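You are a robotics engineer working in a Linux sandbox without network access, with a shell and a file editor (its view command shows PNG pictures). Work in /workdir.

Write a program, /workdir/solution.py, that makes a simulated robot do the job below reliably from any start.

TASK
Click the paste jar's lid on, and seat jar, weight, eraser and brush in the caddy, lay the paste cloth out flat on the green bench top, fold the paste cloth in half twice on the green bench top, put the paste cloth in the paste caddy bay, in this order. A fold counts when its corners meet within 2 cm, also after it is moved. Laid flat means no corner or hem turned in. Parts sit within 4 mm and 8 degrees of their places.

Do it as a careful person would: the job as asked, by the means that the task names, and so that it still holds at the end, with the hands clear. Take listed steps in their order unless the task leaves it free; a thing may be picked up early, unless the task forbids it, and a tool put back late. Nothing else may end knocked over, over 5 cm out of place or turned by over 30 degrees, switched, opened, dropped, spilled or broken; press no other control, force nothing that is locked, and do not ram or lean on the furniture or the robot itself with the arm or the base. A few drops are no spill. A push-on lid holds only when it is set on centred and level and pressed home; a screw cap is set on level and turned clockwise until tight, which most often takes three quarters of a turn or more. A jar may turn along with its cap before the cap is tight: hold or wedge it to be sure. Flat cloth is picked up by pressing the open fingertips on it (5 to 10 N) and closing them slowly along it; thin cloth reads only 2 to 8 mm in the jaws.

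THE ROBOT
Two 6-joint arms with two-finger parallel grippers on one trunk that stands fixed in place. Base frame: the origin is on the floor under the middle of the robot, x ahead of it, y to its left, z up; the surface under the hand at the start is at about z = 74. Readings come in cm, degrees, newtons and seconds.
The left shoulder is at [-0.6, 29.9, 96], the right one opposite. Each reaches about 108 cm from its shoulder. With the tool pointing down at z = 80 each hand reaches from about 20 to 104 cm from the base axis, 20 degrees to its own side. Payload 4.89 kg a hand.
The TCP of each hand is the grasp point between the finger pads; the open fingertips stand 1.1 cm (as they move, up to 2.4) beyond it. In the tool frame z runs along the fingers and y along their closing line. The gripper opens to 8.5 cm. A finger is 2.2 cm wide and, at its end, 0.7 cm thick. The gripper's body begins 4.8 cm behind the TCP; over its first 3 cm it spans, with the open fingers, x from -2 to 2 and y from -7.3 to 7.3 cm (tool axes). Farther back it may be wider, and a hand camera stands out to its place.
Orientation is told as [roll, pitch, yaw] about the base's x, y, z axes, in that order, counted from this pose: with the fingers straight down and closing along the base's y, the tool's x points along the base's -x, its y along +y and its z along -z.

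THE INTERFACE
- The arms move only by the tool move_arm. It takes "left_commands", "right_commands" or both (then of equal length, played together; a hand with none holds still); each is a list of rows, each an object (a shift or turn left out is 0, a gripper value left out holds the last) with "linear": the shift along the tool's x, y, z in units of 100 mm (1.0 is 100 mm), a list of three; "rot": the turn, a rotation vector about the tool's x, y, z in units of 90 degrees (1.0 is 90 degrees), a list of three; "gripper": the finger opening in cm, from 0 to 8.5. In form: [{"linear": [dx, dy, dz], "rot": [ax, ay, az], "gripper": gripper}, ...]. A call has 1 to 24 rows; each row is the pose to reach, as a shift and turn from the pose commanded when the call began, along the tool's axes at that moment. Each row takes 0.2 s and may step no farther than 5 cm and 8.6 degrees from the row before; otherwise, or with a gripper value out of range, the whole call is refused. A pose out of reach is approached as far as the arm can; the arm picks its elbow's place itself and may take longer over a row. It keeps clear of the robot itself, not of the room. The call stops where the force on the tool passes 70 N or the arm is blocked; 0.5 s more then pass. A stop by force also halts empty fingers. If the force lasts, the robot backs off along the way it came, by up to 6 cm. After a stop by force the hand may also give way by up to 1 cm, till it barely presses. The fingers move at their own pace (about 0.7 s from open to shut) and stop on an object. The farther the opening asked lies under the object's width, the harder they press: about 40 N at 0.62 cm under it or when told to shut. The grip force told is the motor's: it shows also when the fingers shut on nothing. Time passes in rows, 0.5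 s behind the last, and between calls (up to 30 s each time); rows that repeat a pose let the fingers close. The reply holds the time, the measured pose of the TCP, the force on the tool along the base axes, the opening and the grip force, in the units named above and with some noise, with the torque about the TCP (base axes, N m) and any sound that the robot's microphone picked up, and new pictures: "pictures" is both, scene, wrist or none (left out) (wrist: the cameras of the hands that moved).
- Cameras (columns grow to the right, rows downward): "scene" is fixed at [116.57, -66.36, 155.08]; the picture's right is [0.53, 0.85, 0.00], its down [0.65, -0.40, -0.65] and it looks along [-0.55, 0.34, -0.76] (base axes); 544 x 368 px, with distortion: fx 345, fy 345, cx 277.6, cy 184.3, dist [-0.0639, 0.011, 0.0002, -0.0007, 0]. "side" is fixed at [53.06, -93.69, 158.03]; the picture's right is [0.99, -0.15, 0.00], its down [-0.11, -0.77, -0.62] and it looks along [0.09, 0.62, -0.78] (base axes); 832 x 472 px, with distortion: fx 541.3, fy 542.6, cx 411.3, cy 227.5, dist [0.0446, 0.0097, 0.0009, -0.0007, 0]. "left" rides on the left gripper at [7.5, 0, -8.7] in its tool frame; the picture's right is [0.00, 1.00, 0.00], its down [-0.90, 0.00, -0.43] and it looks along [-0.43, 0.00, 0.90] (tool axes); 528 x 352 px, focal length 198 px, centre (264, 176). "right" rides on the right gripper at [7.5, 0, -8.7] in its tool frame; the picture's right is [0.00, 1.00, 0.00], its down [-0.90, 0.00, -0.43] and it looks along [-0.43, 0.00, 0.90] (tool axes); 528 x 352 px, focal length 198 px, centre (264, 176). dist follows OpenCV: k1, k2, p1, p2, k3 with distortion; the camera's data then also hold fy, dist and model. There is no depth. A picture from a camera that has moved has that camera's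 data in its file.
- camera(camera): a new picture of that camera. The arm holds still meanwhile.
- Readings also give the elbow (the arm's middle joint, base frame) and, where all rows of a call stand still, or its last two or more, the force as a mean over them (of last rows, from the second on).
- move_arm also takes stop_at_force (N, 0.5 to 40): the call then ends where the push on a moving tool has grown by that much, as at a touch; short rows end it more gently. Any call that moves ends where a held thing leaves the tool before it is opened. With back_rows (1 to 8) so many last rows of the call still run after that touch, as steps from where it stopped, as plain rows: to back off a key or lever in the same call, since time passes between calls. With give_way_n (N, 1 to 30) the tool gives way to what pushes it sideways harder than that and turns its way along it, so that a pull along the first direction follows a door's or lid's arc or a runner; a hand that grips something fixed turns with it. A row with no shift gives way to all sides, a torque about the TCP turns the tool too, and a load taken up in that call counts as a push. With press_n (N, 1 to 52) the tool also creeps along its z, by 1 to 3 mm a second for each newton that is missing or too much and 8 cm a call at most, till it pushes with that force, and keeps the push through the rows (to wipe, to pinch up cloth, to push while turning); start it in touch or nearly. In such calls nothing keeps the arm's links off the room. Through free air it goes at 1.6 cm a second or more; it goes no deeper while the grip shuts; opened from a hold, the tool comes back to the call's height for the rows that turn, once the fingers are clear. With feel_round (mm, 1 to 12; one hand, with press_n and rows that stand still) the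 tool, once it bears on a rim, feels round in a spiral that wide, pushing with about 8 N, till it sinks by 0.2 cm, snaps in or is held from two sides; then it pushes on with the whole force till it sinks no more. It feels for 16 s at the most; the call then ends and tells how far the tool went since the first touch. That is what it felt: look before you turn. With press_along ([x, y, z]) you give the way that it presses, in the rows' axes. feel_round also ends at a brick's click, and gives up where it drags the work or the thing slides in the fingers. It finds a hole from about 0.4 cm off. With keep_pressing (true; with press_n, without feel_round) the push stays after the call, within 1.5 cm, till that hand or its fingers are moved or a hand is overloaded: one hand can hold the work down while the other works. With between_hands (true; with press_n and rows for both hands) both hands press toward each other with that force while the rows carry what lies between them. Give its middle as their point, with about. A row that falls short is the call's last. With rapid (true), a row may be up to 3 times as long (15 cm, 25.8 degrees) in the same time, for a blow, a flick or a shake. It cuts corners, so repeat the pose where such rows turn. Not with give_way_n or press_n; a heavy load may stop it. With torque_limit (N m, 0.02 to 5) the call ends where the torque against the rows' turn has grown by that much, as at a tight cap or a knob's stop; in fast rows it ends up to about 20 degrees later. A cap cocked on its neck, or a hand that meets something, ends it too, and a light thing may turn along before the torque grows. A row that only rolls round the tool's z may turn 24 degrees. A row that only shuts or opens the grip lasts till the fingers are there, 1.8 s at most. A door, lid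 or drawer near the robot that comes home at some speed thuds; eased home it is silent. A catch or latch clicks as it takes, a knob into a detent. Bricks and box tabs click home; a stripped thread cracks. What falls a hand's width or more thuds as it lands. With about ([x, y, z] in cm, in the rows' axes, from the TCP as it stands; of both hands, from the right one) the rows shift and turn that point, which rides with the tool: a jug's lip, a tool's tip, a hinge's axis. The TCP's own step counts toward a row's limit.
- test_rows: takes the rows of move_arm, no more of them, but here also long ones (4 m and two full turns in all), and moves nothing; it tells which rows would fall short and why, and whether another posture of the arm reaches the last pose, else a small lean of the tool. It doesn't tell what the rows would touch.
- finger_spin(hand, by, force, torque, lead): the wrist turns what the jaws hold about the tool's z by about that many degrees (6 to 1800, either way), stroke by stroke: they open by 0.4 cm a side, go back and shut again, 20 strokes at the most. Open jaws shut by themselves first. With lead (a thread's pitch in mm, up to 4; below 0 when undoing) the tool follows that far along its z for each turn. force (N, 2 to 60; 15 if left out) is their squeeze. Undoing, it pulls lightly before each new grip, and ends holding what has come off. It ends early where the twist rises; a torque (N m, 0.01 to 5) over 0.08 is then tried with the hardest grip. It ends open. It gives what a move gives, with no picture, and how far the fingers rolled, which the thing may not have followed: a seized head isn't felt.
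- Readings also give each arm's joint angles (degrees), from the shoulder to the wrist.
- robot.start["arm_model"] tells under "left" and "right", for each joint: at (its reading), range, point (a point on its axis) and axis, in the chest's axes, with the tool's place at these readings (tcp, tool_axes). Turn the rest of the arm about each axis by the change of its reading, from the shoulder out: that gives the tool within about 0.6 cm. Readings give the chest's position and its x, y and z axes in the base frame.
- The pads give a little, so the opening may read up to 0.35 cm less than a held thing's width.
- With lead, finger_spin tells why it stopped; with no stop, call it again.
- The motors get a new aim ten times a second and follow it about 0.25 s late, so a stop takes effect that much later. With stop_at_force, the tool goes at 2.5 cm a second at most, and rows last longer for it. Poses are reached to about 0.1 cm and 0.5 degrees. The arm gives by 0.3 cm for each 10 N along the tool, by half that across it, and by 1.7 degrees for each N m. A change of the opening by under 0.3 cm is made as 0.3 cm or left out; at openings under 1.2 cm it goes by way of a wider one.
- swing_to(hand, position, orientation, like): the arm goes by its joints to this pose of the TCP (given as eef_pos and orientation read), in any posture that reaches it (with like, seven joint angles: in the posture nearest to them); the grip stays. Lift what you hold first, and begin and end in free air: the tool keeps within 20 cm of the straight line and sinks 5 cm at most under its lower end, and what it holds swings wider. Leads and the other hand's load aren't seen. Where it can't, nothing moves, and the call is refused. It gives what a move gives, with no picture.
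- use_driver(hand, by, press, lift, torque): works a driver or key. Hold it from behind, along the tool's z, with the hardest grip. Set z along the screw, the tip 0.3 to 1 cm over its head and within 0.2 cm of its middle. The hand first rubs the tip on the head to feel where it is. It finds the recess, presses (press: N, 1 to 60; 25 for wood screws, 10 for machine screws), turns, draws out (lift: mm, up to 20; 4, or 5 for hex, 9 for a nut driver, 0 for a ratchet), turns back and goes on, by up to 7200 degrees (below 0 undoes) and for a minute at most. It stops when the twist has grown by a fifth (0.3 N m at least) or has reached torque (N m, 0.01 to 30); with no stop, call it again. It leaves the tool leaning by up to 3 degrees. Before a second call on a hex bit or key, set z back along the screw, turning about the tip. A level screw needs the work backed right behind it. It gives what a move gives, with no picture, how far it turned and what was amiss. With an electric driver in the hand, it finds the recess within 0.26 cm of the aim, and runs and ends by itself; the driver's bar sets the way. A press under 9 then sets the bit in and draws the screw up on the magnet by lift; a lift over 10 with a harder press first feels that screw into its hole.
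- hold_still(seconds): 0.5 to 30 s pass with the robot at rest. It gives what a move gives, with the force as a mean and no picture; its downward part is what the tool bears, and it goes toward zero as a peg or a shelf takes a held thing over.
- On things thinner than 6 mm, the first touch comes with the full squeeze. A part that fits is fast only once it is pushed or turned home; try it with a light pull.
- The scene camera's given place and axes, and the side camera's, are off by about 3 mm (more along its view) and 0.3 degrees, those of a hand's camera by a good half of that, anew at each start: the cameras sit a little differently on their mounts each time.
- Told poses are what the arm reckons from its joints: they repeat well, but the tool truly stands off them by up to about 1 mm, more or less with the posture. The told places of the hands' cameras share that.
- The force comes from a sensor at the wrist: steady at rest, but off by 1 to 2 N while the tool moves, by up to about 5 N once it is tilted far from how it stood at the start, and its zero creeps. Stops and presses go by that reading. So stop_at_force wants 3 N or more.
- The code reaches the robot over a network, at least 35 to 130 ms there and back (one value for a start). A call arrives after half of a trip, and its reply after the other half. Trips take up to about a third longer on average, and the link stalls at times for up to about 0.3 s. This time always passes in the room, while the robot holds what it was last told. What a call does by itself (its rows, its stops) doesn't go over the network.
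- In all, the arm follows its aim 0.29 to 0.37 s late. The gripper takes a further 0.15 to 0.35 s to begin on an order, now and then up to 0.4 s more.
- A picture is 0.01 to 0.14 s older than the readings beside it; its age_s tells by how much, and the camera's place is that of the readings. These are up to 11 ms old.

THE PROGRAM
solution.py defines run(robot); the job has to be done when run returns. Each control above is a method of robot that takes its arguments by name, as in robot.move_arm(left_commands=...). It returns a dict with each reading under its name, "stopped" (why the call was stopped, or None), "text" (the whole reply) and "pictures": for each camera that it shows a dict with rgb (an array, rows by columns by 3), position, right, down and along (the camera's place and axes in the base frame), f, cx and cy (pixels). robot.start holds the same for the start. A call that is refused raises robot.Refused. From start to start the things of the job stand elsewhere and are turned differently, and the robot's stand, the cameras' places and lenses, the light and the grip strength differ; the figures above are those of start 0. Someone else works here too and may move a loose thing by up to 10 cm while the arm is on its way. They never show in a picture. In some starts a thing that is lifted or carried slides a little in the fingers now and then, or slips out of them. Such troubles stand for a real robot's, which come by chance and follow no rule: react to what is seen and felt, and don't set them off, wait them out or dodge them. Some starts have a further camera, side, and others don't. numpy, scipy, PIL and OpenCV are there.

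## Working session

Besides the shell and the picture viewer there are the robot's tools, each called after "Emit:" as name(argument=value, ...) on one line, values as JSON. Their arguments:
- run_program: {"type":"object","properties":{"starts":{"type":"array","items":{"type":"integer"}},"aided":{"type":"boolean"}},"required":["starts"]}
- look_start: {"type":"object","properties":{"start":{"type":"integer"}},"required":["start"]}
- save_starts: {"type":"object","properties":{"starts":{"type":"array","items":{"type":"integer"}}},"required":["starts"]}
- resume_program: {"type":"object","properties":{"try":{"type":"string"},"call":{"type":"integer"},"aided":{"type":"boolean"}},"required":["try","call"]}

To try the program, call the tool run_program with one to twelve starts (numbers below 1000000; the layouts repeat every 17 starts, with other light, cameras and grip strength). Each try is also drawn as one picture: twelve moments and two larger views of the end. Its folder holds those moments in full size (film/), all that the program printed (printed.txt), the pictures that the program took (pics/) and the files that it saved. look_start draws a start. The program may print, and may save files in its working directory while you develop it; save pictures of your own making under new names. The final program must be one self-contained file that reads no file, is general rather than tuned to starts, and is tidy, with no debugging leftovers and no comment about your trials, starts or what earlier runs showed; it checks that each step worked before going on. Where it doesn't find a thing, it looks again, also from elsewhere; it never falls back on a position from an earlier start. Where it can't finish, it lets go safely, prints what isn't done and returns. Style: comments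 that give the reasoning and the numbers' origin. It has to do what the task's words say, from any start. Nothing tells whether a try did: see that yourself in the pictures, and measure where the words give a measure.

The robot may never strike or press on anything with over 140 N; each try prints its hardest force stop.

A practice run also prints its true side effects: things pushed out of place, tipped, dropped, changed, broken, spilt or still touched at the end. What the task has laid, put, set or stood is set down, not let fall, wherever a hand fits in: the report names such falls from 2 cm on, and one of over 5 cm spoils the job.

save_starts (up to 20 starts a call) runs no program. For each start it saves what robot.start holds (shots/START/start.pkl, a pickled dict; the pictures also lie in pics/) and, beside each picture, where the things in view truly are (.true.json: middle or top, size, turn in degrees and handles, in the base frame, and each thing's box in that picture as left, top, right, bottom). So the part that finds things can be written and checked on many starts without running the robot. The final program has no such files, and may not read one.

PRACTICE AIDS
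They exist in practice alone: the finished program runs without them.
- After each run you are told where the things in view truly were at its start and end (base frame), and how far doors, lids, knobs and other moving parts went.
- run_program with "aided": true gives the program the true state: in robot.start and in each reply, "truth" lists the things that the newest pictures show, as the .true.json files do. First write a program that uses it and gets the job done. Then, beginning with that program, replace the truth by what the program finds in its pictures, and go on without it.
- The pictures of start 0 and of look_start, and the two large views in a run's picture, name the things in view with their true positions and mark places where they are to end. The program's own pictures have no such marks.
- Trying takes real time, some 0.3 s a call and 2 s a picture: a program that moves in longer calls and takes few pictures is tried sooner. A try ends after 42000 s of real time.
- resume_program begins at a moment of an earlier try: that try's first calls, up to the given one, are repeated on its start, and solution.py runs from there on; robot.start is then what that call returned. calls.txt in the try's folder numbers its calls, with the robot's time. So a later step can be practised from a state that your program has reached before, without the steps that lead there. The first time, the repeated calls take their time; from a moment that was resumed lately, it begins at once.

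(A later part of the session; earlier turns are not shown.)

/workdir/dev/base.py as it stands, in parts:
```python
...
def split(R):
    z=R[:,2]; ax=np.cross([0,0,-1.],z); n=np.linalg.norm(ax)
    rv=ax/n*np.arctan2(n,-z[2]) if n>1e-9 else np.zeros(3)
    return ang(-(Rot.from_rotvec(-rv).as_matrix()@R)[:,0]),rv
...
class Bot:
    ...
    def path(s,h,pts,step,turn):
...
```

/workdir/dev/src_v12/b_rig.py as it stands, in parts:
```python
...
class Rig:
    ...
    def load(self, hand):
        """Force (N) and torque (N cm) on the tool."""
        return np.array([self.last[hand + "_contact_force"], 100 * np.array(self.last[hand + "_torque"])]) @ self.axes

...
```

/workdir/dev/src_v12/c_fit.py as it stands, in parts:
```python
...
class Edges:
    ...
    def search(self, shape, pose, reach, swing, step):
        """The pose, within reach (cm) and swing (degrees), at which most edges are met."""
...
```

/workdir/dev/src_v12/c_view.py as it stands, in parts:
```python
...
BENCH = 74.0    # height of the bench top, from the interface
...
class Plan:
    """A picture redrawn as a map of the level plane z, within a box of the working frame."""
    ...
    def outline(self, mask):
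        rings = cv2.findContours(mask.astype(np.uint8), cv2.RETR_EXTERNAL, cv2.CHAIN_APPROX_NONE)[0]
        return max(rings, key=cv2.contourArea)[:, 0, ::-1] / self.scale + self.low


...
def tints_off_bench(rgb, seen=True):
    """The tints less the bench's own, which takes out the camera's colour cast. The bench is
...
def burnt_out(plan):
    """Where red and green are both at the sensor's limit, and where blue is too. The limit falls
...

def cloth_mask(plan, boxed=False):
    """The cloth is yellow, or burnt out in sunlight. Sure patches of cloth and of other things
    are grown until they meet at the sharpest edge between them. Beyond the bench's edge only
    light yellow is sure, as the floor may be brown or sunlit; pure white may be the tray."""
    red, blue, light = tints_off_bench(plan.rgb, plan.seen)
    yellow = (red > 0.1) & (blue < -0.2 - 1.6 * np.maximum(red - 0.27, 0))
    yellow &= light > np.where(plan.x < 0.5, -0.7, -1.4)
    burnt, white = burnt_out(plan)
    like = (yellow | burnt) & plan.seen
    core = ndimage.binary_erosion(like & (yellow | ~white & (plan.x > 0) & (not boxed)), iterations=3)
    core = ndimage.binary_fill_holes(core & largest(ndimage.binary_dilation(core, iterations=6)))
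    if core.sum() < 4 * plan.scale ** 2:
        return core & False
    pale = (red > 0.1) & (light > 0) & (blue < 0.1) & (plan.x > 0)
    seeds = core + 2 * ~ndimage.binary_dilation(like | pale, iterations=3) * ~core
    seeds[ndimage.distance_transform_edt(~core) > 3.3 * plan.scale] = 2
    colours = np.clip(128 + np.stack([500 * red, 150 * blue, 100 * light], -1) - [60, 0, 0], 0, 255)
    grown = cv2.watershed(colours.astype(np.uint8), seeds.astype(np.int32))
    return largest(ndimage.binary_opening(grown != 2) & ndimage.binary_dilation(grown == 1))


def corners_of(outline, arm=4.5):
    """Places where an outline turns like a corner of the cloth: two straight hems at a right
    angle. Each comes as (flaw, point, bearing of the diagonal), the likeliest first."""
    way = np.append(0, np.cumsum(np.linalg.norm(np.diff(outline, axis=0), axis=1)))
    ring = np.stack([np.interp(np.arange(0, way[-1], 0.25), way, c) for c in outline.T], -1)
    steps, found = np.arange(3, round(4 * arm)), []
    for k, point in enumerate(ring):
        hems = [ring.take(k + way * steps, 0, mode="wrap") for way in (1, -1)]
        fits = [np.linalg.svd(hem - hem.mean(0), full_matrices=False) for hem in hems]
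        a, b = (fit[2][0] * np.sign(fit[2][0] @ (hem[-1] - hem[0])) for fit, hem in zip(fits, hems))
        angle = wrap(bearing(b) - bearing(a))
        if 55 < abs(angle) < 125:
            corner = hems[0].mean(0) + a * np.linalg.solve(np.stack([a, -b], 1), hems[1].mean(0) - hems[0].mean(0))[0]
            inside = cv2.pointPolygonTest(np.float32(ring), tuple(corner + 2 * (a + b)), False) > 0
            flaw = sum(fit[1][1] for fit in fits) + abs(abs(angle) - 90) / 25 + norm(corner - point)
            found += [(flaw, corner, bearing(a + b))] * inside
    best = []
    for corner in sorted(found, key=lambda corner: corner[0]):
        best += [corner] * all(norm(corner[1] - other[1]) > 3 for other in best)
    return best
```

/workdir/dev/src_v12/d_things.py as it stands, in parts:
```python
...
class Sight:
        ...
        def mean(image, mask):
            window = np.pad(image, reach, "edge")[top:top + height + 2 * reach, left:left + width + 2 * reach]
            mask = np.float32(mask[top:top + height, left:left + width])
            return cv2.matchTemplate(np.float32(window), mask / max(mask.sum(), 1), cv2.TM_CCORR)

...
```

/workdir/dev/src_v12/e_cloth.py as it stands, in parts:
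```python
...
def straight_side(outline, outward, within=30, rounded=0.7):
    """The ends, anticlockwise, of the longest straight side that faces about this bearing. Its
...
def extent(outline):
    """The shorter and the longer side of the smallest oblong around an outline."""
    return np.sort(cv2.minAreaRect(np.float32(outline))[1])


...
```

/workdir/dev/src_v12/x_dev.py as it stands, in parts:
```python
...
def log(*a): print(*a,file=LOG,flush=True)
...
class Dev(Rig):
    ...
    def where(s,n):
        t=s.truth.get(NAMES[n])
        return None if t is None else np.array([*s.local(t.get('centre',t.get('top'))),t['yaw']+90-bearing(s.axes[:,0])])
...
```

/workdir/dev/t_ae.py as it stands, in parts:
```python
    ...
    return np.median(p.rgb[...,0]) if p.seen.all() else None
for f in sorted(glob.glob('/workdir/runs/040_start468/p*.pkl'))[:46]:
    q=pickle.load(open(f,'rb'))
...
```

View /workdir/dev/m1.png

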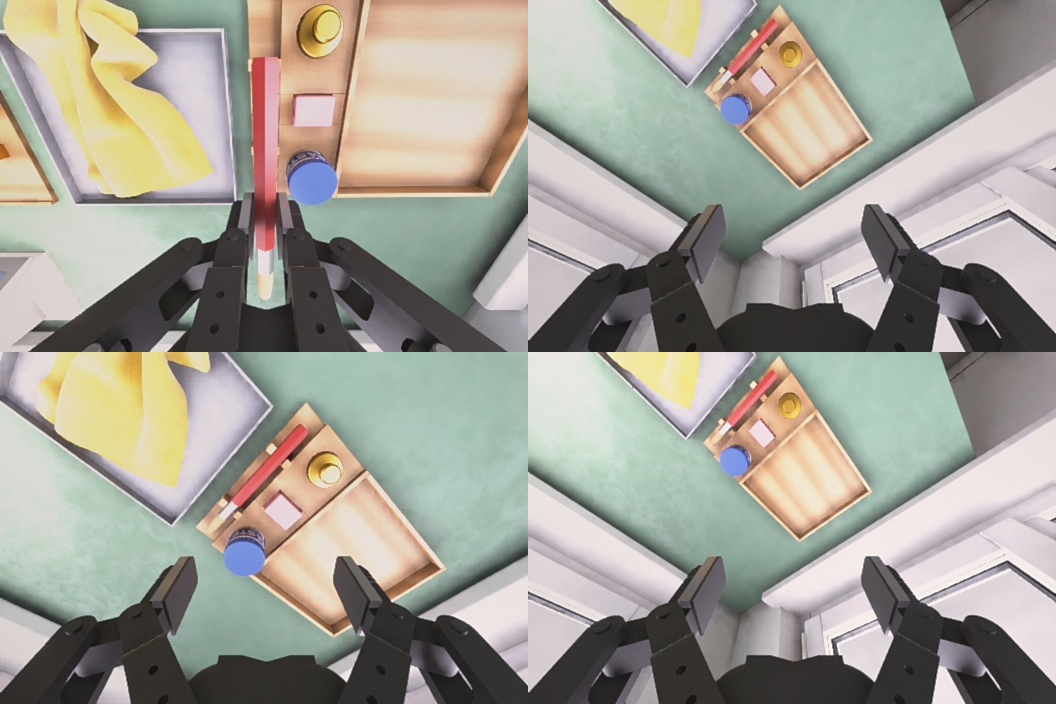

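```bash
cd /workdir && ls runs/041_start468/*.pkl | grep -nE "fold2|_out" | sed 's/.*\///' | tr '\n' ' '; cat dev/t_maskshow.py; grep -E -A6 "FOLD2" runs/040_start485/log.txt runs/041_start492/log.txt| cut -c1-220
```

```text
p051_out.pkl p052_out.pkl p055_out.pkl p060_out.pkl p062_fold2.pkl p063_out.pkl p067_out.pkl p068_out.pkl p070_out.pkl p071_out.pkl p072_out.pkl p074_out.pkl p075_out.pkl p076_out.pkl p081_out.pkl p082_out.pkl p084_out.pkl p085_out.pkl p086_out.pkl p087_out.pkl p089_out.pkl p090_out.pkl p092_out.pkl p093_out.pkl p096_out.pkl p101_out.pkl p103_fold2.pkl p104_out.pkl p110_out.pkl p111_out.pkl p113_out.pkl p114_out.pkl p115_out.pkl p119_out.pkl import sys,pickle,glob; sys.path.insert(0,'/workdir/dev'); from fin import *
T=[]
for f in sys.argv[1:]:
    q=pickle.load(open(f,'rb')); c=q['corners'][:,:2].mean(0)
    plan=Plan(q,(-6,-62),(34,-8),BENCH+0.2); m=cloth_mask(plan); im=np.uint8(plan.rgb.clip(0,255)).copy()
    cv2.drawContours(im,cv2.findContours(np.uint8(m),cv2.RETR_EXTERNAL,cv2.CHAIN_APPROX_NONE)[0],-1,(255,0,0),1)
    im=cv2.resize(im[::-1,::-1],(324,240)); cv2.putText(im,f.split('/')[-2][-3:]+' '+f.split('/')[-1][:4]+' '+q['hand'][0],(3,14),0,0.5,(255,0,255),1); T.append(im)
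T+=[T[0]*0]*(-len(T)%3)
cv2.imwrite('/workdir/dev/m1.png',np.vstack([np.hstack(T[k:k+3]) for k in range(0,len(T),3)])[...,::-1])
runs/040_start485/log.txt:FOLD2 [13.7 13.7] | 1.1 [  5.9 -14.6] [[0.2 0.3 0.8] [-0.5 -0.2 0.1] [0.0 -0.2 0.2] [0.3 0.2 0.6]] 0.27
runs/040_start485/log.txt-  level [0.12 0.27 1.41] [0.4 0.2] turn 39
runs/040_start485/log.txt-  STOP 713.8 stopped in row 1 (right hand): the held thing left the tool; the commanded pose is now the measured 
runs/040_start485/log.txt-out False [[1.1, -14.4], [5.4, -27.5]] | [[1.3 -14.7 0.5] [1.8 -15.2 0.1] [2.1 -14.9 0.2] [2.1 -14.3 0.5]] 0.26 3.0
runs/040_start485/log.txt-  level [ 0.05 -0.01  1.52] [-0.  -0.3] turn -3
runs/040_start485/log.txt-out True [[-1.8, -13.9], [1.7, -26.9]] | [[-1.6 -14.2 0.5] [-1.0 -14.5 -0.0] [-0.7 -14.2 0.1] [-0.6 -13.6 0.5]] 0.27 3.0
runs/040_start485/log.txt-OVER [[-1.8, -13.9], [1.7, -26.9]] | 1.1 [ -1.  -14.1] [[-0.6 -0.1 0.5] [-0.0 -0.4 -0.0] [0.2 -0.1 0.1] [0.4 0.5 0.5]] 0.27
--
runs/041_start492/log.txt:FOLD2 [13.4 13.7] | 0.6 [  5.9 -18.3] [[-0.3 -0.2 0.3] [-0.1 0.1 0.5] [0.2 0.1 0.1] [0.2 0.1 0.3]] 0.28
runs/041_start492/log.txt-  level [0.14 0.03 1.45] [-0.2  0.1] turn 39
runs/041_start492/log.txt-out False [[1.2, -17.8], [5.1, -30.9]] | [[2.0 -18.5 0.4] [1.8 -18.4 0.5] [2.2 -18.0 0.1] [2.2 -17.9 0.3]] 0.27 2.9
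runs/041_start492/log.txt-  level [0.08 0.07 1.46] [0.1 0. ] turn -2
runs/041_start492/log.txt-out True [[-1.7, -17.4], [1.8, -30.6]] | [[-1.0 -18.1 0.4] [-1.2 -18.0 0.5] [-0.9 -17.6 0.1] [-0.8 -17.5 0.3]] 0.28 2.9
runs/041_start492/log.txt-OVER [[-1.7, -17.4], [1.8, -30.6]] | 0.7 [ -1.  -17.8] [[-0.0 -0.3 0.4] [-0.2 -0.2 0.5] [0.1 0.2 0.1] [0.2 0.3 0.3]] 0.28
runs/041_start492/log.txt-bite [('r', 15.004487816604609, [-1.0, -0.0, 5.0], 0.41)]
```

```bash
cd /workdir && python3 dev/t_maskshow.py runs/041_start468/p0{51,60,62,63}_*.pkl runs/041_start468/p10{3,4}_*.pkl && python3 - <<'E'
import cv2,pickle,numpy as np
a=cv2.imread('/workdir/dev/m1.png')
ims=[pickle.load(open('/workdir/runs/041_start468/'+f,'rb'))['rgb'][...,::-1] for f in('p063_out.pkl','p104_out.pkl')]
b=np.hstack([cv2.resize(i,(486,324)) for i in ims])
cv2.imwrite('/workdir/dev/m1.png',np.vstack([a,b]))
E
```

```text
(no output)
```

View /workdir/dev/m1.png

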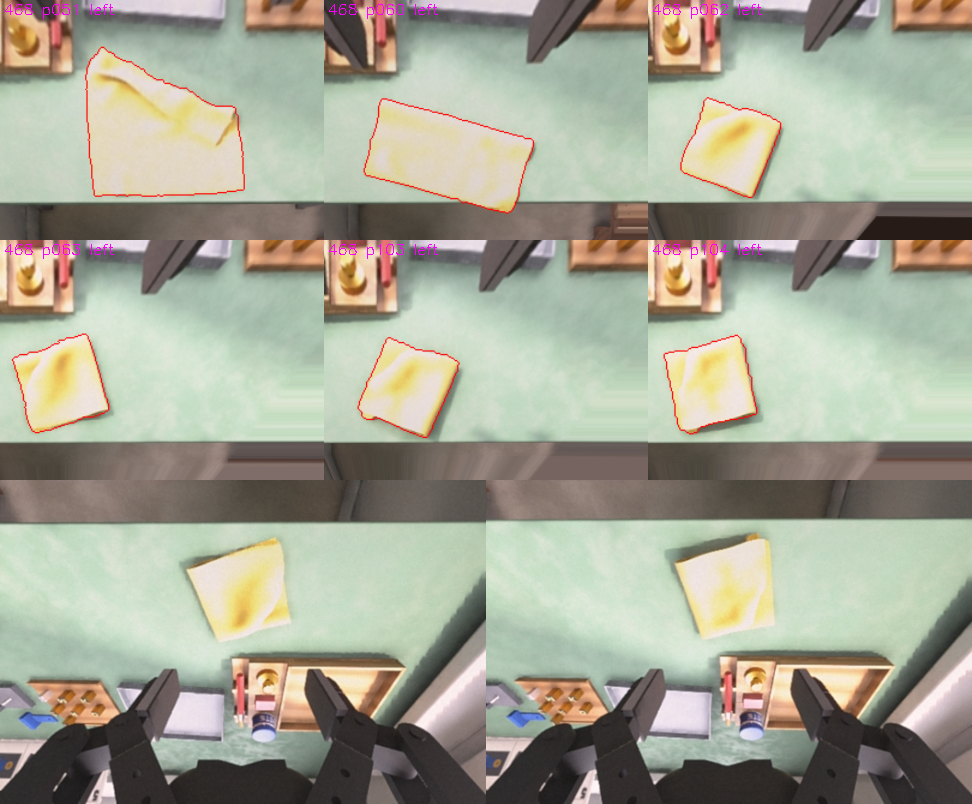

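```bash
cd /workdir && cat > dev/t_468.py <<'E'
import sys,pickle; sys.path.insert(0,'/workdir/dev'); from fin import *
T=[]
for f in ('p063_out.pkl','p104_out.pkl'):
    q=pickle.load(open('runs/041_start468/'+f,'rb'))
    for place in ([8,-19.],[9,-20.]):
        place=np.array(place)
        plan=Plan(q,(max(-6, place[0] - 24), place[1] - 30), place + [20, 30],BENCH+0.2); m=cloth_mask(plan); o=plan.outline(m)
        print(f,extent(o),[ (a,straight_side(o,a,20,2).round(1).tolist()) for a in (190,195,200)])
        im=np.uint8(plan.rgb.clip(0,255)).copy()
        cv2.drawContours(im,cv2.findContours(np.uint8(m),cv2.RETR_EXTERNAL,cv2.CHAIN_APPROX_NONE)[0],-1,(255,0,0),1)
        T.append(cv2.resize(im[::-1,::-1],(500,290)))
cv2.imwrite('/workdir/dev/m1.png',np.vstack([np.hstack(T[k:k+2]) for k in range(0,len(T),2)])[...,::-1])
E
python3 dev/t_468.py; head -20 dev/fin.py
```

```text
p063_out.pkl [13.81847095 14.03825283] [(190, [[1.5, -13.4], [3.9, -21.7]]), (195, [[1.5, -13.4], [3.9, -21.7]]), (200, [[1.5, -13.4], [3.9, -21.7]])]
p063_out.pkl [13.81847095 14.03825283] [(190, [[1.5, -13.4], [4.1, -22.0]]), (195, [[1.5, -13.4], [4.1, -22.0]]), (200, [[1.5, -13.4], [4.1, -22.0]])]
p104_out.pkl [14.03606987 14.43289566] [(190, [[1.5, -13.6], [5.1, -26.5]]), (195, [[1.5, -13.6], [5.1, -26.5]]), (200, [[1.5, -13.6], [5.1, -26.5]])]
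p104_out.pkl [14.12117577 14.40599823] [(190, [[1.5, -13.6], [5.1, -26.5]]), (195, [[1.5, -13.6], [5.1, -26.5]]), (200, [[1.5, -13.6], [5.1, -26.5]])]
"""load the final build's names and pictures of unaided runs"""
import json,glob,cv2,numpy as np
_src=''.join(open('/workdir/dev/src/%s.py'%f).read() for f in 'a_geom b_rig c_view c_fit d_things d_parts e_cloth'.split())
exec('\n'.join(l for l in _src.split('\n') if not l.endswith('#D')))
def frame_of(bay,turn):
    A=spin(turn+90); return at(bay,0)-32*A[:,0],A
def load(f,fr):
    s=json.load(open(f[:-3]+'json')); o,A=fr
    s['rgb']=cv2.imread(f)[...,::-1].copy(); s['position']=(np.array(s['position'])-o)@A
    for k in('right','down','along'): s[k]=np.array(s[k])@A
    return s
def loc(p,fr): return (at(p,0)-fr[0])@fr[1]
```

View /workdir/dev/m1.png

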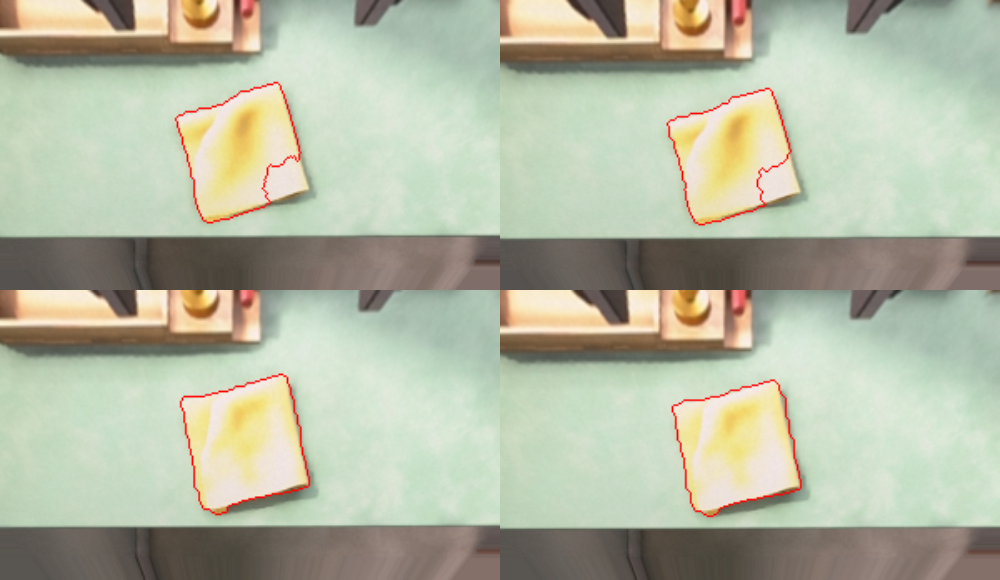

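```bash
cd /workdir && nproc && cat > dev/t_white.py <<'E'
import sys,pickle,glob,inspect; sys.path.insert(0,'/workdir/dev'); import fin; from fin import *
from multiprocessing import Pool
src=fin._src; a=src.index('def cloth_mask'); b=src.index('def corners_of')
new=src[a:b].replace('def cloth_mask','def mask2').replace("> 3.3 * plan.scale]","> np.where(white & (plan.x > 0) & (not boxed), 7, 3.3) * plan.scale]")
exec(new,fin.__dict__); mask2=fin.mask2
def job(f):
    q=pickle.load(open(f,'rb'))
    if 'corners' not in q or not q['hand']: return None
    c=q['corners'][:,:2].mean(0)
    if c[0]>24 or c[0]<-3: return None
    c=np.array([max(c[0],8),c[1]]) if 'fold2' not in f else c
    plan=Plan(q,(max(-6,c[0]-24),c[1]-30),c+[20,30],BENCH+0.2)
    try: m,n=cloth_mask(plan),mask2(plan)
    except Exception as e: return None
    d=(m^n).sum()/25
    if d<1: return (f,d,None)
    im=np.uint8(plan.rgb.clip(0,255)).copy()
    for k,col in((n,(0,0,255)),(m,(255,0,0))): cv2.drawContours(im,cv2.findContours(np.uint8(k),cv2.RETR_EXTERNAL,cv2.CHAIN_APPROX_NONE)[0],-1,col,1)
    im=cv2.resize(im[::-1,::-1],(300,190)); cv2.putText(im,f.split('/')[-2].replace('_start','/')+' '+f.split('/')[-1][:-4],(3,14),0,0.5,(255,0,255),1)
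    return (f,d,im)
fs=[f for r in('028','032','033','034','036','040','041') for t in('laid','out','fold1','fold2') for f in sorted(glob.glob(f'/workdir/runs/{r}_start*/p*_{t}.pkl')) if '040_start468' not in f]
with Pool(4) as p: R=[r for r in p.map(job,fs,8) if r]
D=[r for r in R if r[2] is not None]; print(len(R),len(D)); print([(r[0][14:],round(r[1])) for r in D][:60])
T=[r[2] for r in sorted(D,key=lambda r:-r[1])[:20]]; T+=[T[0]*0]*(-len(T)%4)
cv2.imwrite('/workdir/dev/m1.png',np.vstack([np.hstack(T[k:k+4]) for k in range(0,len(T),4)])[...,::-1])
E
time python3 dev/t_white.py
```

```text
2
1677 11
[('028_start402/p102_laid.pkl', 6), ('028_start402/p114_laid.pkl', 3), ('028_start402/p064_out.pkl', 20), ('032_start431/p068_out.pkl', 14), ('041_start468/p050_laid.pkl', 16), ('041_start468/p064_laid.pkl', 20), ('041_start468/p065_laid.pkl', 15), ('041_start468/p063_out.pkl', 16), ('041_start500/p062_out.pkl', 1), ('041_start500/p081_out.pkl', 1), ('041_start500/p093_out.pkl', 16)]
real	1m11.682s
user	2m10.623s
sys	0m8.029s
```

View /workdir/dev/m1.png

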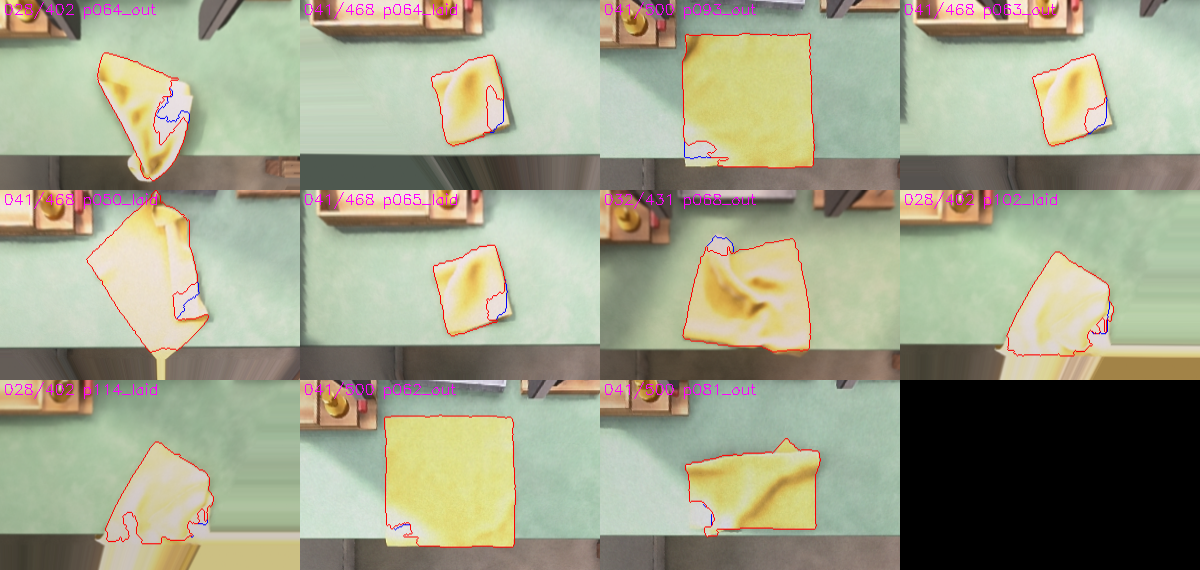

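```bash
cd /workdir && cat > dev/t_white2.py <<'E'
import sys,pickle,glob; sys.path.insert(0,'/workdir/dev'); from fin import *
T=[]
for f in ['041_start500/p093_out','041_start500/p081_out','041_start468/p064_laid','028_start402/p064_out']:
    q=pickle.load(open('runs/'+f+'.pkl','rb')); c=q['corners'][:,:2].mean(0); c[0]=max(c[0],8)
    plan=Plan(q,(max(-6,c[0]-24),c[1]-30),c+[20,30],BENCH+0.2)
    red, blue, light = tints_off_bench(plan.rgb, plan.seen)
    yellow = (red > 0.1) & (blue < -0.2 - 1.6 * np.maximum(red - 0.27, 0)); yellow &= light > np.where(plan.x < 0.5, -0.7, -1.4)
    burnt, white = burnt_out(plan); pale = (red > 0.1) & (light > 0) & (blue < 0.1) & (plan.x > 0)
    im=np.uint8(plan.rgb.clip(0,255)); k=np.zeros_like(im); k[pale]=(90,90,90); k[burnt]=(255,0,0); k[white]=(255,255,255); k[yellow]=(255,255,0)
    r=np.uint8(np.clip(np.dstack([red]*3)*1000+50,0,255)); b=np.uint8(np.clip(np.dstack([blue]*3)*500+128,0,255))
    T.append(np.hstack([cv2.resize(i[::-1,::-1],(300,190)) for i in (im,k,r,b)]))
cv2.imwrite('/workdir/dev/m1.png',np.vstack(T)[...,::-1])
E
python3 dev/t_white2.py
```

```text
(no output)
```

View /workdir/dev/m1.png

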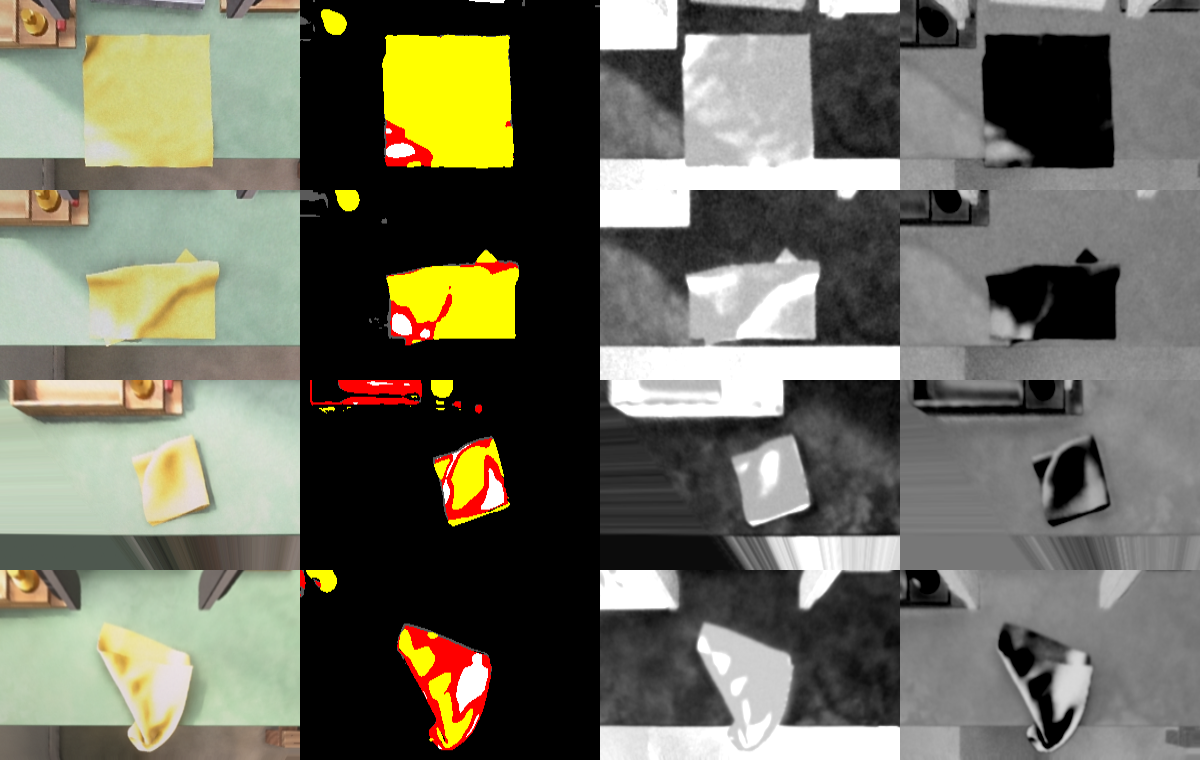

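```bash
cd /workdir && python3 - <<'E'
s=open('dev/t_white.py').read()
a=s.index('.replace("> 3.3'); b=s.index('\n',a)
s=s[:a]+'''.replace("~white & (plan.x > 0) & (not boxed)","~(white & (plan.x > 28)) & (plan.x > 0) & (not boxed)")'''+s[b:]
s=s.replace("if d<1:","if d<0.6:")
open('dev/t_white.py','w').write(s)
E
time python3 dev/t_white.py
```

```text
1677 94
[('028_start401/p044_laid.pkl', 3), ('028_start402/p053_laid.pkl', 1), ('028_start402/p054_laid.pkl', 2), ('028_start402/p055_laid.pkl', 23), ('028_start402/p067_laid.pkl', 3), ('028_start402/p072_laid.pkl', 24), ('028_start402/p073_laid.pkl', 12), ('028_start402/p075_laid.pkl', 10), ('028_start402/p076_laid.pkl', 4), ('028_start402/p079_laid.pkl', 17), ('028_start402/p080_laid.pkl', 10), ('028_start402/p082_laid.pkl', 11), ('028_start402/p083_laid.pkl', 19), ('028_start402/p087_laid.pkl', 11), ('028_start402/p089_laid.pkl', 9), ('028_start402/p090_laid.pkl', 21), ('028_start402/p093_laid.pkl', 9), ('028_start402/p095_laid.pkl', 9), ('028_start402/p096_laid.pkl', 16), ('028_start402/p099_laid.pkl', 4), ('028_start402/p101_laid.pkl', 10), ('028_start402/p102_laid.pkl', 17), ('028_start402/p105_laid.pkl', 8), ('028_start402/p107_laid.pkl', 9), ('028_start402/p108_laid.pkl', 10), ('028_start402/p111_laid.pkl', 11), ('028_start402/p113_laid.pkl', 10), ('028_start402/p114_laid.pkl', 27), ('028_start402/p117_laid.pkl', 46), ('028_start402/p119_laid.pkl', 10), ('028_start402/p120_laid.pkl', 69), ('028_start402/p122_laid.pkl', 19), ('028_start402/p123_laid.pkl', 153), ('028_start409/p070_laid.pkl', 1), ('028_start401/p057_out.pkl', 1), ('028_start402/p056_out.pkl', 1), ('028_start402/p064_out.pkl', 52), ('028_start402/p066_out.pkl', 22), ('028_start402/p071_out.pkl', 18), ('028_start410/p050_out.pkl', 6), ('028_start401/p056_fold1.pkl',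 3), ('032_start431/p064_laid.pkl', 1), ('032_start431/p075_laid.pkl', 14), ('032_start425/p047_out.pkl', 1), ('032_start429/p057_out.pkl', 6), ('032_start429/p058_out.pkl', 5), ('032_start431/p066_out.pkl', 14), ('032_start431/p068_out.pkl', 15), ('032_start431/p069_out.pkl', 1), ('032_start431/p071_out.pkl', 5), ('032_start431/p086_out.pkl', 1), ('033_start440/p052_laid.pkl', 1), ('033_start440/p068_laid.pkl', 4), ('033_start440/p097_out.pkl', 2), ('033_start433/p057_fold1.pkl', 1), ('034_start453/p059_out.pkl', 1), ('034_start453/p068_out.pkl', 4), ('036_start460/p059_laid.pkl', 12), ('036_start460/p071_fold1.pkl', 1), ('040_start489/p058_out.pkl', 1)]
real	1m14.422s
user	2m16.449s
sys	0m7.988s
```

View /workdir/dev/m1.png

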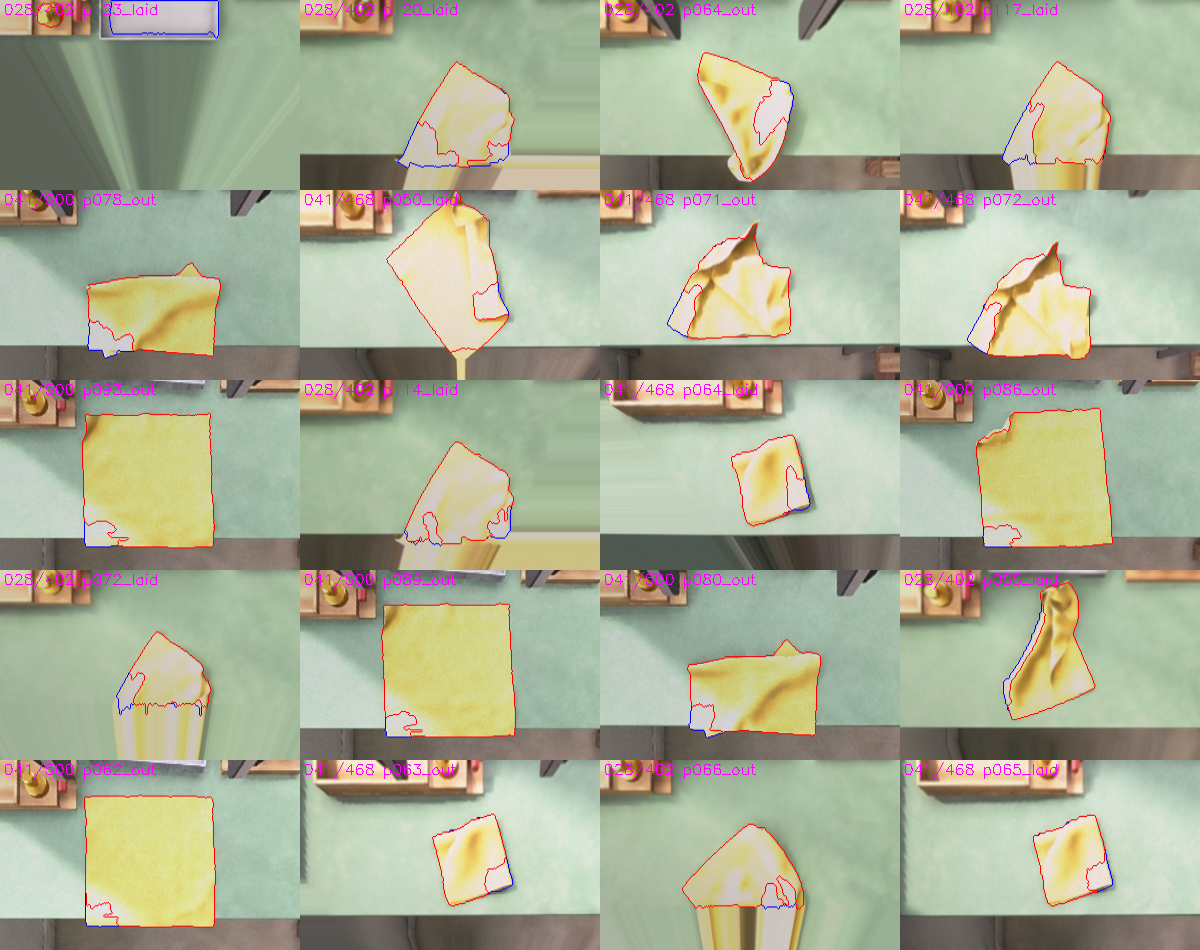

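```bash
cd /workdir && sed -i "s/if '040_start468' not in f\]/if not any(k in f for k in('start468','start402','start500'))]/" dev/t_white.py && python3 dev/t_white.py | head -1
```

```text
1495 27
```

View /workdir/dev/m1.png

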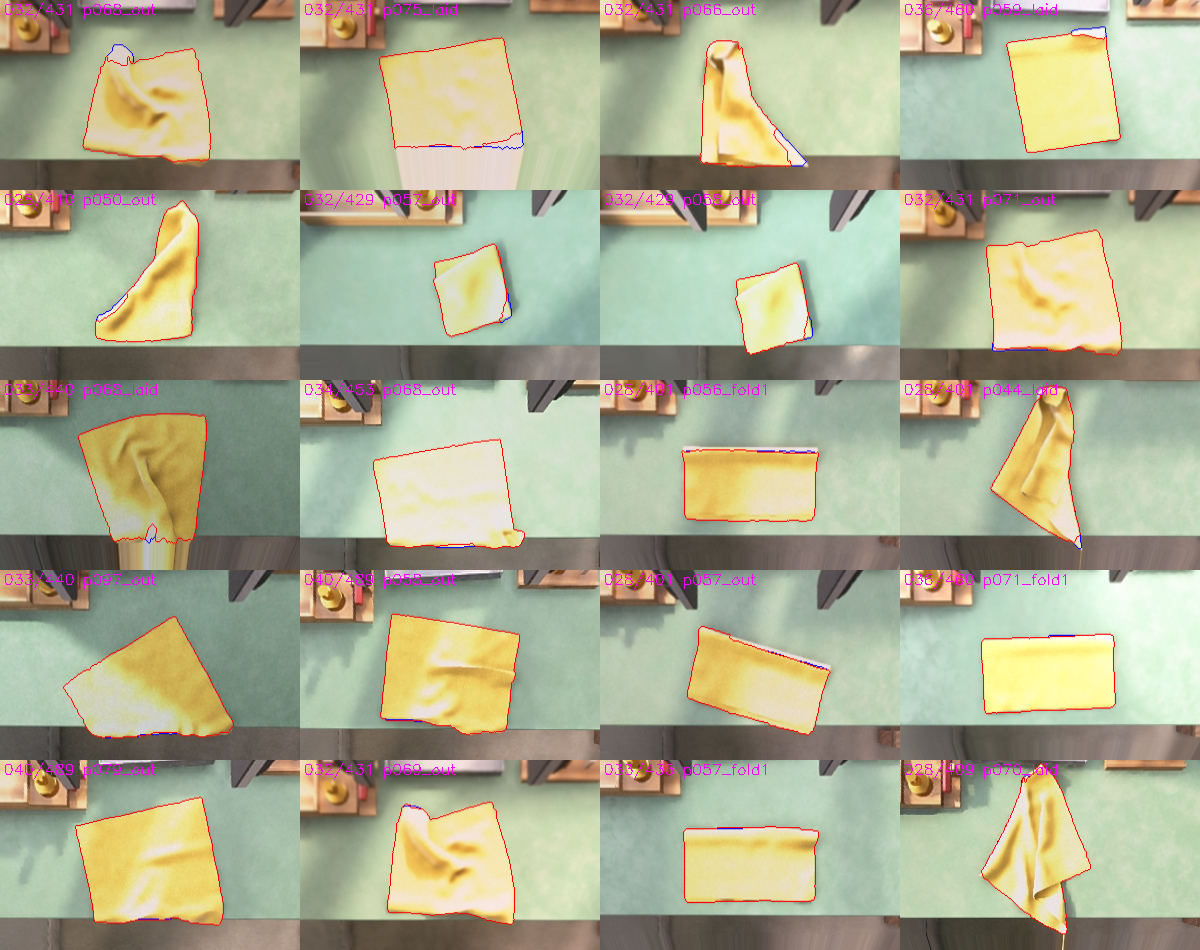

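```bash
cd /workdir && python3 - <<'E'
import sys; sys.path.insert(0,'dev'); from ed import *
sub('c_view',[("""    core = ndimage.binary_erosion(like & (yellow | ~white & (plan.x > 0) & (not boxed)), iterations=3)
""","""    sure = yellow | (plan.x > 0) & ~(white & (plan.x > 28)) & (not boxed)
    core = ndimage.binary_erosion(like & sure, iterations=3)
"""),("""    light yellow is sure, as the floor may be brown or sunlit; pure white may be the tray.\"\"\"""",
"""    light yellow is sure, as the floor may be brown or sunlit; from 28 cm in, white may be the tray.\"\"\"""")])
E
python3 - <<'E'
import glob,re
for f in sorted(glob.glob('/workdir/runs/0[34]*_start*/log.txt')):
    if int(f.split('/')[-2][:3])<32: continue
    L=open(f).read().split('\n')
    for i,l in enumerate(L):
        if l.startswith('BAY'):
            j=max(k for k in range(i) if L[k].startswith('FOLD2'))
            seg=L[j:i+1]; sp=lambda l:float(l.split('|')[1].split()[0])
            bites=[float(re.findall(r', ([\d.]+)\)\]',x)[0]) for x in seg if x.startswith('bite')]
            ov=[sp(x) for x in seg if x.startswith('OVER')]
            if sp(l)>=1.35 or len(bites)>1: print(f.split('/')[-2],'F2',sp(L[j]),L[j].split('|')[0][6:],'over',ov,bites,'BAY',sp(l),re.search(r'\[\[.*\]\]',[x for x in seg if x.startswith('OVER')][-1].split('|')[1]).group(0),re.search(r'\[\[.*\]\]',l.split('|')[1]).group(0))
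E
grep -c ^BAY runs/03[2-6]*/log.txt runs/04*/log.txt | awk -F: '{s+=$2} END{print s}'
```

```text
032_start420 F2 1.5 [13.6 13.9]  over [1.5] [0.32] BAY 1.6 [[0.7 -0.1 0.1] [-0.2 0.1 0.5] [-0.7 -0.0 0.3] [0.2 0.0 0.2]] [[0.3 -1.0 0.9] [0.1 0.3 1.3] [-0.7 0.3 1.1] [0.3 0.3 0.9]]
032_start430 F2 0.5 [13.2 13.4]  over [0.6] [0.39] BAY 1.4 [[-0.1 -0.1 0.4] [-0.1 -0.0 0.2] [0.0 -0.0 0.1] [0.2 0.1 0.7]] [[0.2 0.2 1.2] [-0.3 -0.2 0.9] [-0.5 -0.4 0.9] [0.6 0.4 1.5]]
033_start435 F2 2.0 [13.4 13.8]  over [1.6] [0.32] BAY 1.5 [[0.6 0.7 0.7] [0.0 0.3 0.2] [-0.6 -0.5 0.8] [-0.1 -0.5 0.5]] [[0.7 0.4 1.4] [-0.3 0.2 0.9] [-0.4 -0.4 2.0] [0.1 -0.3 1.7]]
033_start441 F2 1.1 [13.2 13.8]  over [1.2, 1.4] [0.28, 0.39] BAY 1.0 [[0.3 0.5 -0.0] [0.3 0.5 -0.2] [-0.2 -0.7 0.5] [-0.4 -0.4 0.3]] [[0.3 0.3 1.1] [0.2 0.3 0.9] [-0.2 -0.5 1.5] [-0.4 -0.1 1.3]]
033_start443 F2 2.2 [13.5 13.9]  over [2.3] [0.33] BAY 2.5 [[-0.6 -1.1 0.4] [-0.3 -0.4 0.7] [0.3 0.5 0.1] [0.5 0.9 0.2]] [[-0.6 -0.9 2.1] [-0.1 -0.5 2.1] [-0.2 0.5 1.7] [0.8 0.9 1.2]]
034_start453 F2 1.6 [13.6 13.8]  over [1.7, 1.6] [0.32, 0.44] BAY 1.1 [[0.0 0.5 0.1] [0.4 0.6 0.3] [-0.5 -0.7 0.4] [0.0 -0.4 0.6]] [[-0.1 0.4 0.9] [0.3 0.5 1.1] [-0.4 -0.4 1.2] [0.2 -0.4 1.5]]
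036_start458 F2 1.0 [13.4 13.6]  over [1.2] [0.44] BAY 1.7 [[0.1 0.1 0.1] [-0.3 -0.5 -0.2] [-0.2 0.0 0.5] [0.5 0.3 0.3]] [[-0.2 0.1 1.0] [-0.8 -0.2 0.9] [0.2 -0.1 1.3] [0.8 0.3 1.2]]
036_start459 F2 1.1 [13.3 13.9]  over [0.9, 1.0] [0.31, 0.45] BAY 0.8 [[-0.4 -0.3 0.3] [0.2 0.2 0.2] [0.4 0.1 0.0] [-0.2 0.0 0.5]] [[-0.4 -0.2 1.2] [0.2 0.2 1.0] [-0.0 -0.3 0.9] [0.1 0.3 1.4]]
036_start461 F2 0.6 [13.4 13.6]  over [0.6] [0.4] BAY 1.4 [[0.0 -0.2 0.4] [-0.3 -0.1 -0.1] [-0.0 0.2 0.0] [0.3 0.0 0.3]] [[0.3 -0.2 1.3] [-0.7 -0.0 0.9] [-0.4 0.2 1.0] [0.7 0.1 1.2]]
040_start482 F2 0.6 [13.4 13.6]  over [0.9] [0.45] BAY 1.6 [[-0.1 -0.0 0.5] [-0.2 -0.4 -0.2] [-0.1 0.2 0.1] [0.4 0.1 0.3]] [[0.2 -0.1 1.4] [-0.7 -0.3 0.9] [-0.3 0.2 1.1] [0.8 0.2 1.2]]
040_start483 F2 1.2 [13.5 13.7]  over [1.2] [0.49] BAY 1.6 [[0.1 0.1 0.5] [0.3 0.4 0.5] [-0.2 0.1 0.2] [-0.2 -0.6 0.1]] [[0.5 0.1 1.2] [0.7 0.3 1.1] [-0.5 -0.0 1.0] [-0.7 -0.4 0.9]]
040_start485 F2 1.1 [13.7 13.7]  over [1.1] [0.4] BAY 1.8 [[-0.6 -0.1 0.5] [-0.0 -0.4 -0.0] [0.2 -0.1 0.1] [0.4 0.5 0.5]] [[-0.0 0.1 1.3] [-0.7 -0.5 0.9] [-0.0 -0.1 0.9] [0.8 0.4 1.2]]
040_start486 F2 0.6 [13.1 13.7]  over [0.6] [0.39] BAY 1.4 [[-0.1 -0.1 0.3] [-0.1 -0.1 -0.3] [-0.1 0.0 -0.1] [0.3 0.1 0.2]] [[0.2 -0.1 1.3] [-0.6 -0.1 0.9] [-0.4 0.1 1.0] [0.7 0.2 1.2]]
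040_start489 F2 1.5 [13.3 13.8]  over [1.7] [0.44] BAY 2.1 [[-0.5 -0.5 -0.0] [-0.0 -0.7 0.2] [0.5 0.7 0.4] [0.0 0.5 0.6]] [[-1.0 -0.2 1.2] [-0.5 -0.7 1.4] [0.9 0.5 1.5] [0.6 0.5 1.6]]
041_start491 F2 1.9 [13.3 13.5]  over [1.5, 1.6] [0.35, 0.41] BAY 2.5 [[-0.7 0.1 -0.1] [-0.1 0.1 0.2] [0.8 0.5 0.4] [-0.1 -0.7 0.4]] [[-1.2 0.2 0.9] [-0.3 0.0 1.3] [1.2 0.3 1.4] [0.2 -0.5 1.5]]
041_start494 F2 1.4 [13.7 13.8]  over [1.3] [0.37] BAY 1.7 [[-0.4 -0.5 0.4] [0.4 0.5 0.4] [0.0 0.4 0.1] [-0.0 -0.4 0.8]] [[-0.6 -0.5 1.2] [0.7 0.5 1.0] [0.1 0.4 0.9] [-0.2 -0.4 1.5]]
62
```

```bash
cd /workdir && cat dev/t_foldstat2.py; python3 dev/t_foldstat2.py 041; grep -E "^(down|FOLD1|half|arcend|FOLD2|bite|OVER|BAY)" runs/041_start491/log.txt | tail -14 | cut -c1-200
```

```text
import glob,re,sys,numpy as np
np.set_printoptions(legacy='1.25',suppress=True,precision=2,linewidth=200); N=np.linalg.norm
nums=lambda s:np.array(re.findall(r'-?\d+\.\d*',s),float)
def arr(l): return nums(l[l.rindex('[['):l.rindex(']]')]).reshape(4,3)
def ab(l):
    t=l.split('|')[1]; return arr(l)+[*nums(t[t.index('['):t.index(']')]),0]
for r in sys.argv[1].split(','):
  R=[]
  for d in sorted(glob.glob('/workdir/runs/%s_start*'%r)):
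    L=open(d+'/log.txt').read().split('\n'); last=lambda p:[l for l in L if l.startswith(p)]
    if not last('BAY'): continue
    i=max(k for k,l in enumerate(L) if l.startswith('FOLD2')); ov=[l for l in L[:i] if l.startswith('OVER')][-1]; bite=[l for l in L[:i] if l.startswith('bite')][-1]
    f1,down=arr(last('FOLD1')[-1]),arr(last('down')[-1]); o,f2,ae=ab(ov),ab(L[i]),arr(last('arcend')[-1]); side=nums(ov.split('|')[0]).reshape(2,2); bay=arr(last('BAY')[-1]); o2=arr(last('OVER')[-1])
    left=np.argsort(-f1[:,1]); l,rr=left[:2],left[2:]; l=l[np.argsort(down[l,2])]; rr=rr[np.argsort(down[rr,2])]
    a=(side[0]-side[1])/N(side[0]-side[1]); n=np.array([a[1],-a[0]])
    row=[(o[l,:2]@n).min()-side[0]@n,(o[rr,:2]@n).min()-side[1]@n,side[1,0],o[rr,2].min(),(f2[l[0],:2]-o[l[0],:2])@n,*((f2[rr,:2]-o[rr,:2])@n),*((ae[rr,:2]-o[rr,:2])@n),(f2[rr[1],:2]-f2[l[0],:2])@n,(o2[rr[1]]-o2[l[0]])[0],(bay[rr[1]]-bay[l[0]])[0]]
    R.append(row)
    if len(sys.argv)>2: print(d[-3:],bite[8],np.array(row))
  R=np.array(R); print(r,'mean',R.mean(0)); print('     sd',R.std(0))
print('cols: Lerr Rerr overhang droop | lower drag | upper moved(4th,3rd) | at arcend | 3rd-1st fold2, over2, bay')
041 mean [ 0.17  0.23 -1.91 -0.23  0.48  0.28 -0.01  0.57  0.33 -0.38 -0.2   0.26]
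     sd [0.12 0.11 0.1  0.22 0.16 0.28 0.43 0.12 0.13 0.59 0.71 0.92]
cols: Lerr Rerr overhang droop | lower drag | upper moved(4th,3rd) | at arcend | 3rd-1st fold2, over2, bay
bite [('r', 0, [-1.0, 1.0, -0.0], 0.17), ('l', 0.0, [-1.0, 5.0, -1.0], 0.17)]
bite [('r', 0, [-0.0, -0.0, -0.0], 0.17), ('l', 0.0, [-1.0, 5.0, -1.0], 0.17)]
half [  2.2 -22.8] True [  3.2 -48.1] True | [[2.4 -23.0 0.3] [8.6 -23.2 6.1] [9.6 -48.6 5.6] [3.6 -48.1 0.1]] 0.58 6.1
down | [[1.5 -22.9 0.3] [2.4 -23.0 2.5] [4.4 -48.3 1.9] [3.6 -48.0 0.1]] 0.52 2.5
FOLD1 [13.3 26.5] | [[1.5 -22.9 0.1] [2.0 -23.1 0.3] [4.0 -48.4 0.4] [3.5 -48.0 0.1]] 0.52 1.3
OVER [[4.9, -22.9], [-2.1, -47.9]] | 25.6 [  2.  -35.5] [[3.1 12.4 0.2] [3.6 12.0 0.3] [-3.2 -12.4 0.2] [-3.5 -11.9 0.0]] 0.52
bite [('l', -15.723072219187912, [-1.0, 5.0, 2.0], 0.23)]
arcend | [[5.7 -21.4 0.1] [6.2 -21.8 0.3] [6.3 -22.4 2.3] [6.1 -22.4 2.5]] 0.27 3.5
FOLD2 [13.3 13.5] | 1.9 [  6. -22.] [[-0.2 0.6 0.1] [0.3 0.2 0.3] [-0.1 -0.3 1.5] [0.0 -0.4 1.7]] 0.27
OVER [[-1.6, -21.0], [1.6, -33.9]] | 1.5 [ -0.9 -21.2] [[-0.7 0.1 0.1] [-0.1 0.1 0.2] [0.7 0.4 0.4] [0.0 -0.6 0.5]] 0.27
bite [('l', 14.258233650261033, [1.0, 5.0, 4.0], 0.35)]
OVER [[-2.4, -20.9], [1.1, -33.9]] | 1.6 [ -1.6 -21.2] [[-0.7 0.1 -0.1] [-0.1 0.1 0.2] [0.8 0.5 0.4] [-0.1 -0.7 0.4]] 0.27
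bite [('l', 15.167943371896058, [1.0, 6.0, 8.0], 0.41)]
BAY [array([12.8, 13.2]), array([-1., -0.])] | 2.5 [26.1  5.8] [[-1.2 0.2 0.9] [-0.3 0.0 1.3] [1.2 0.3 1.4] [0.2 -0.5 1.5]] 0.27
```

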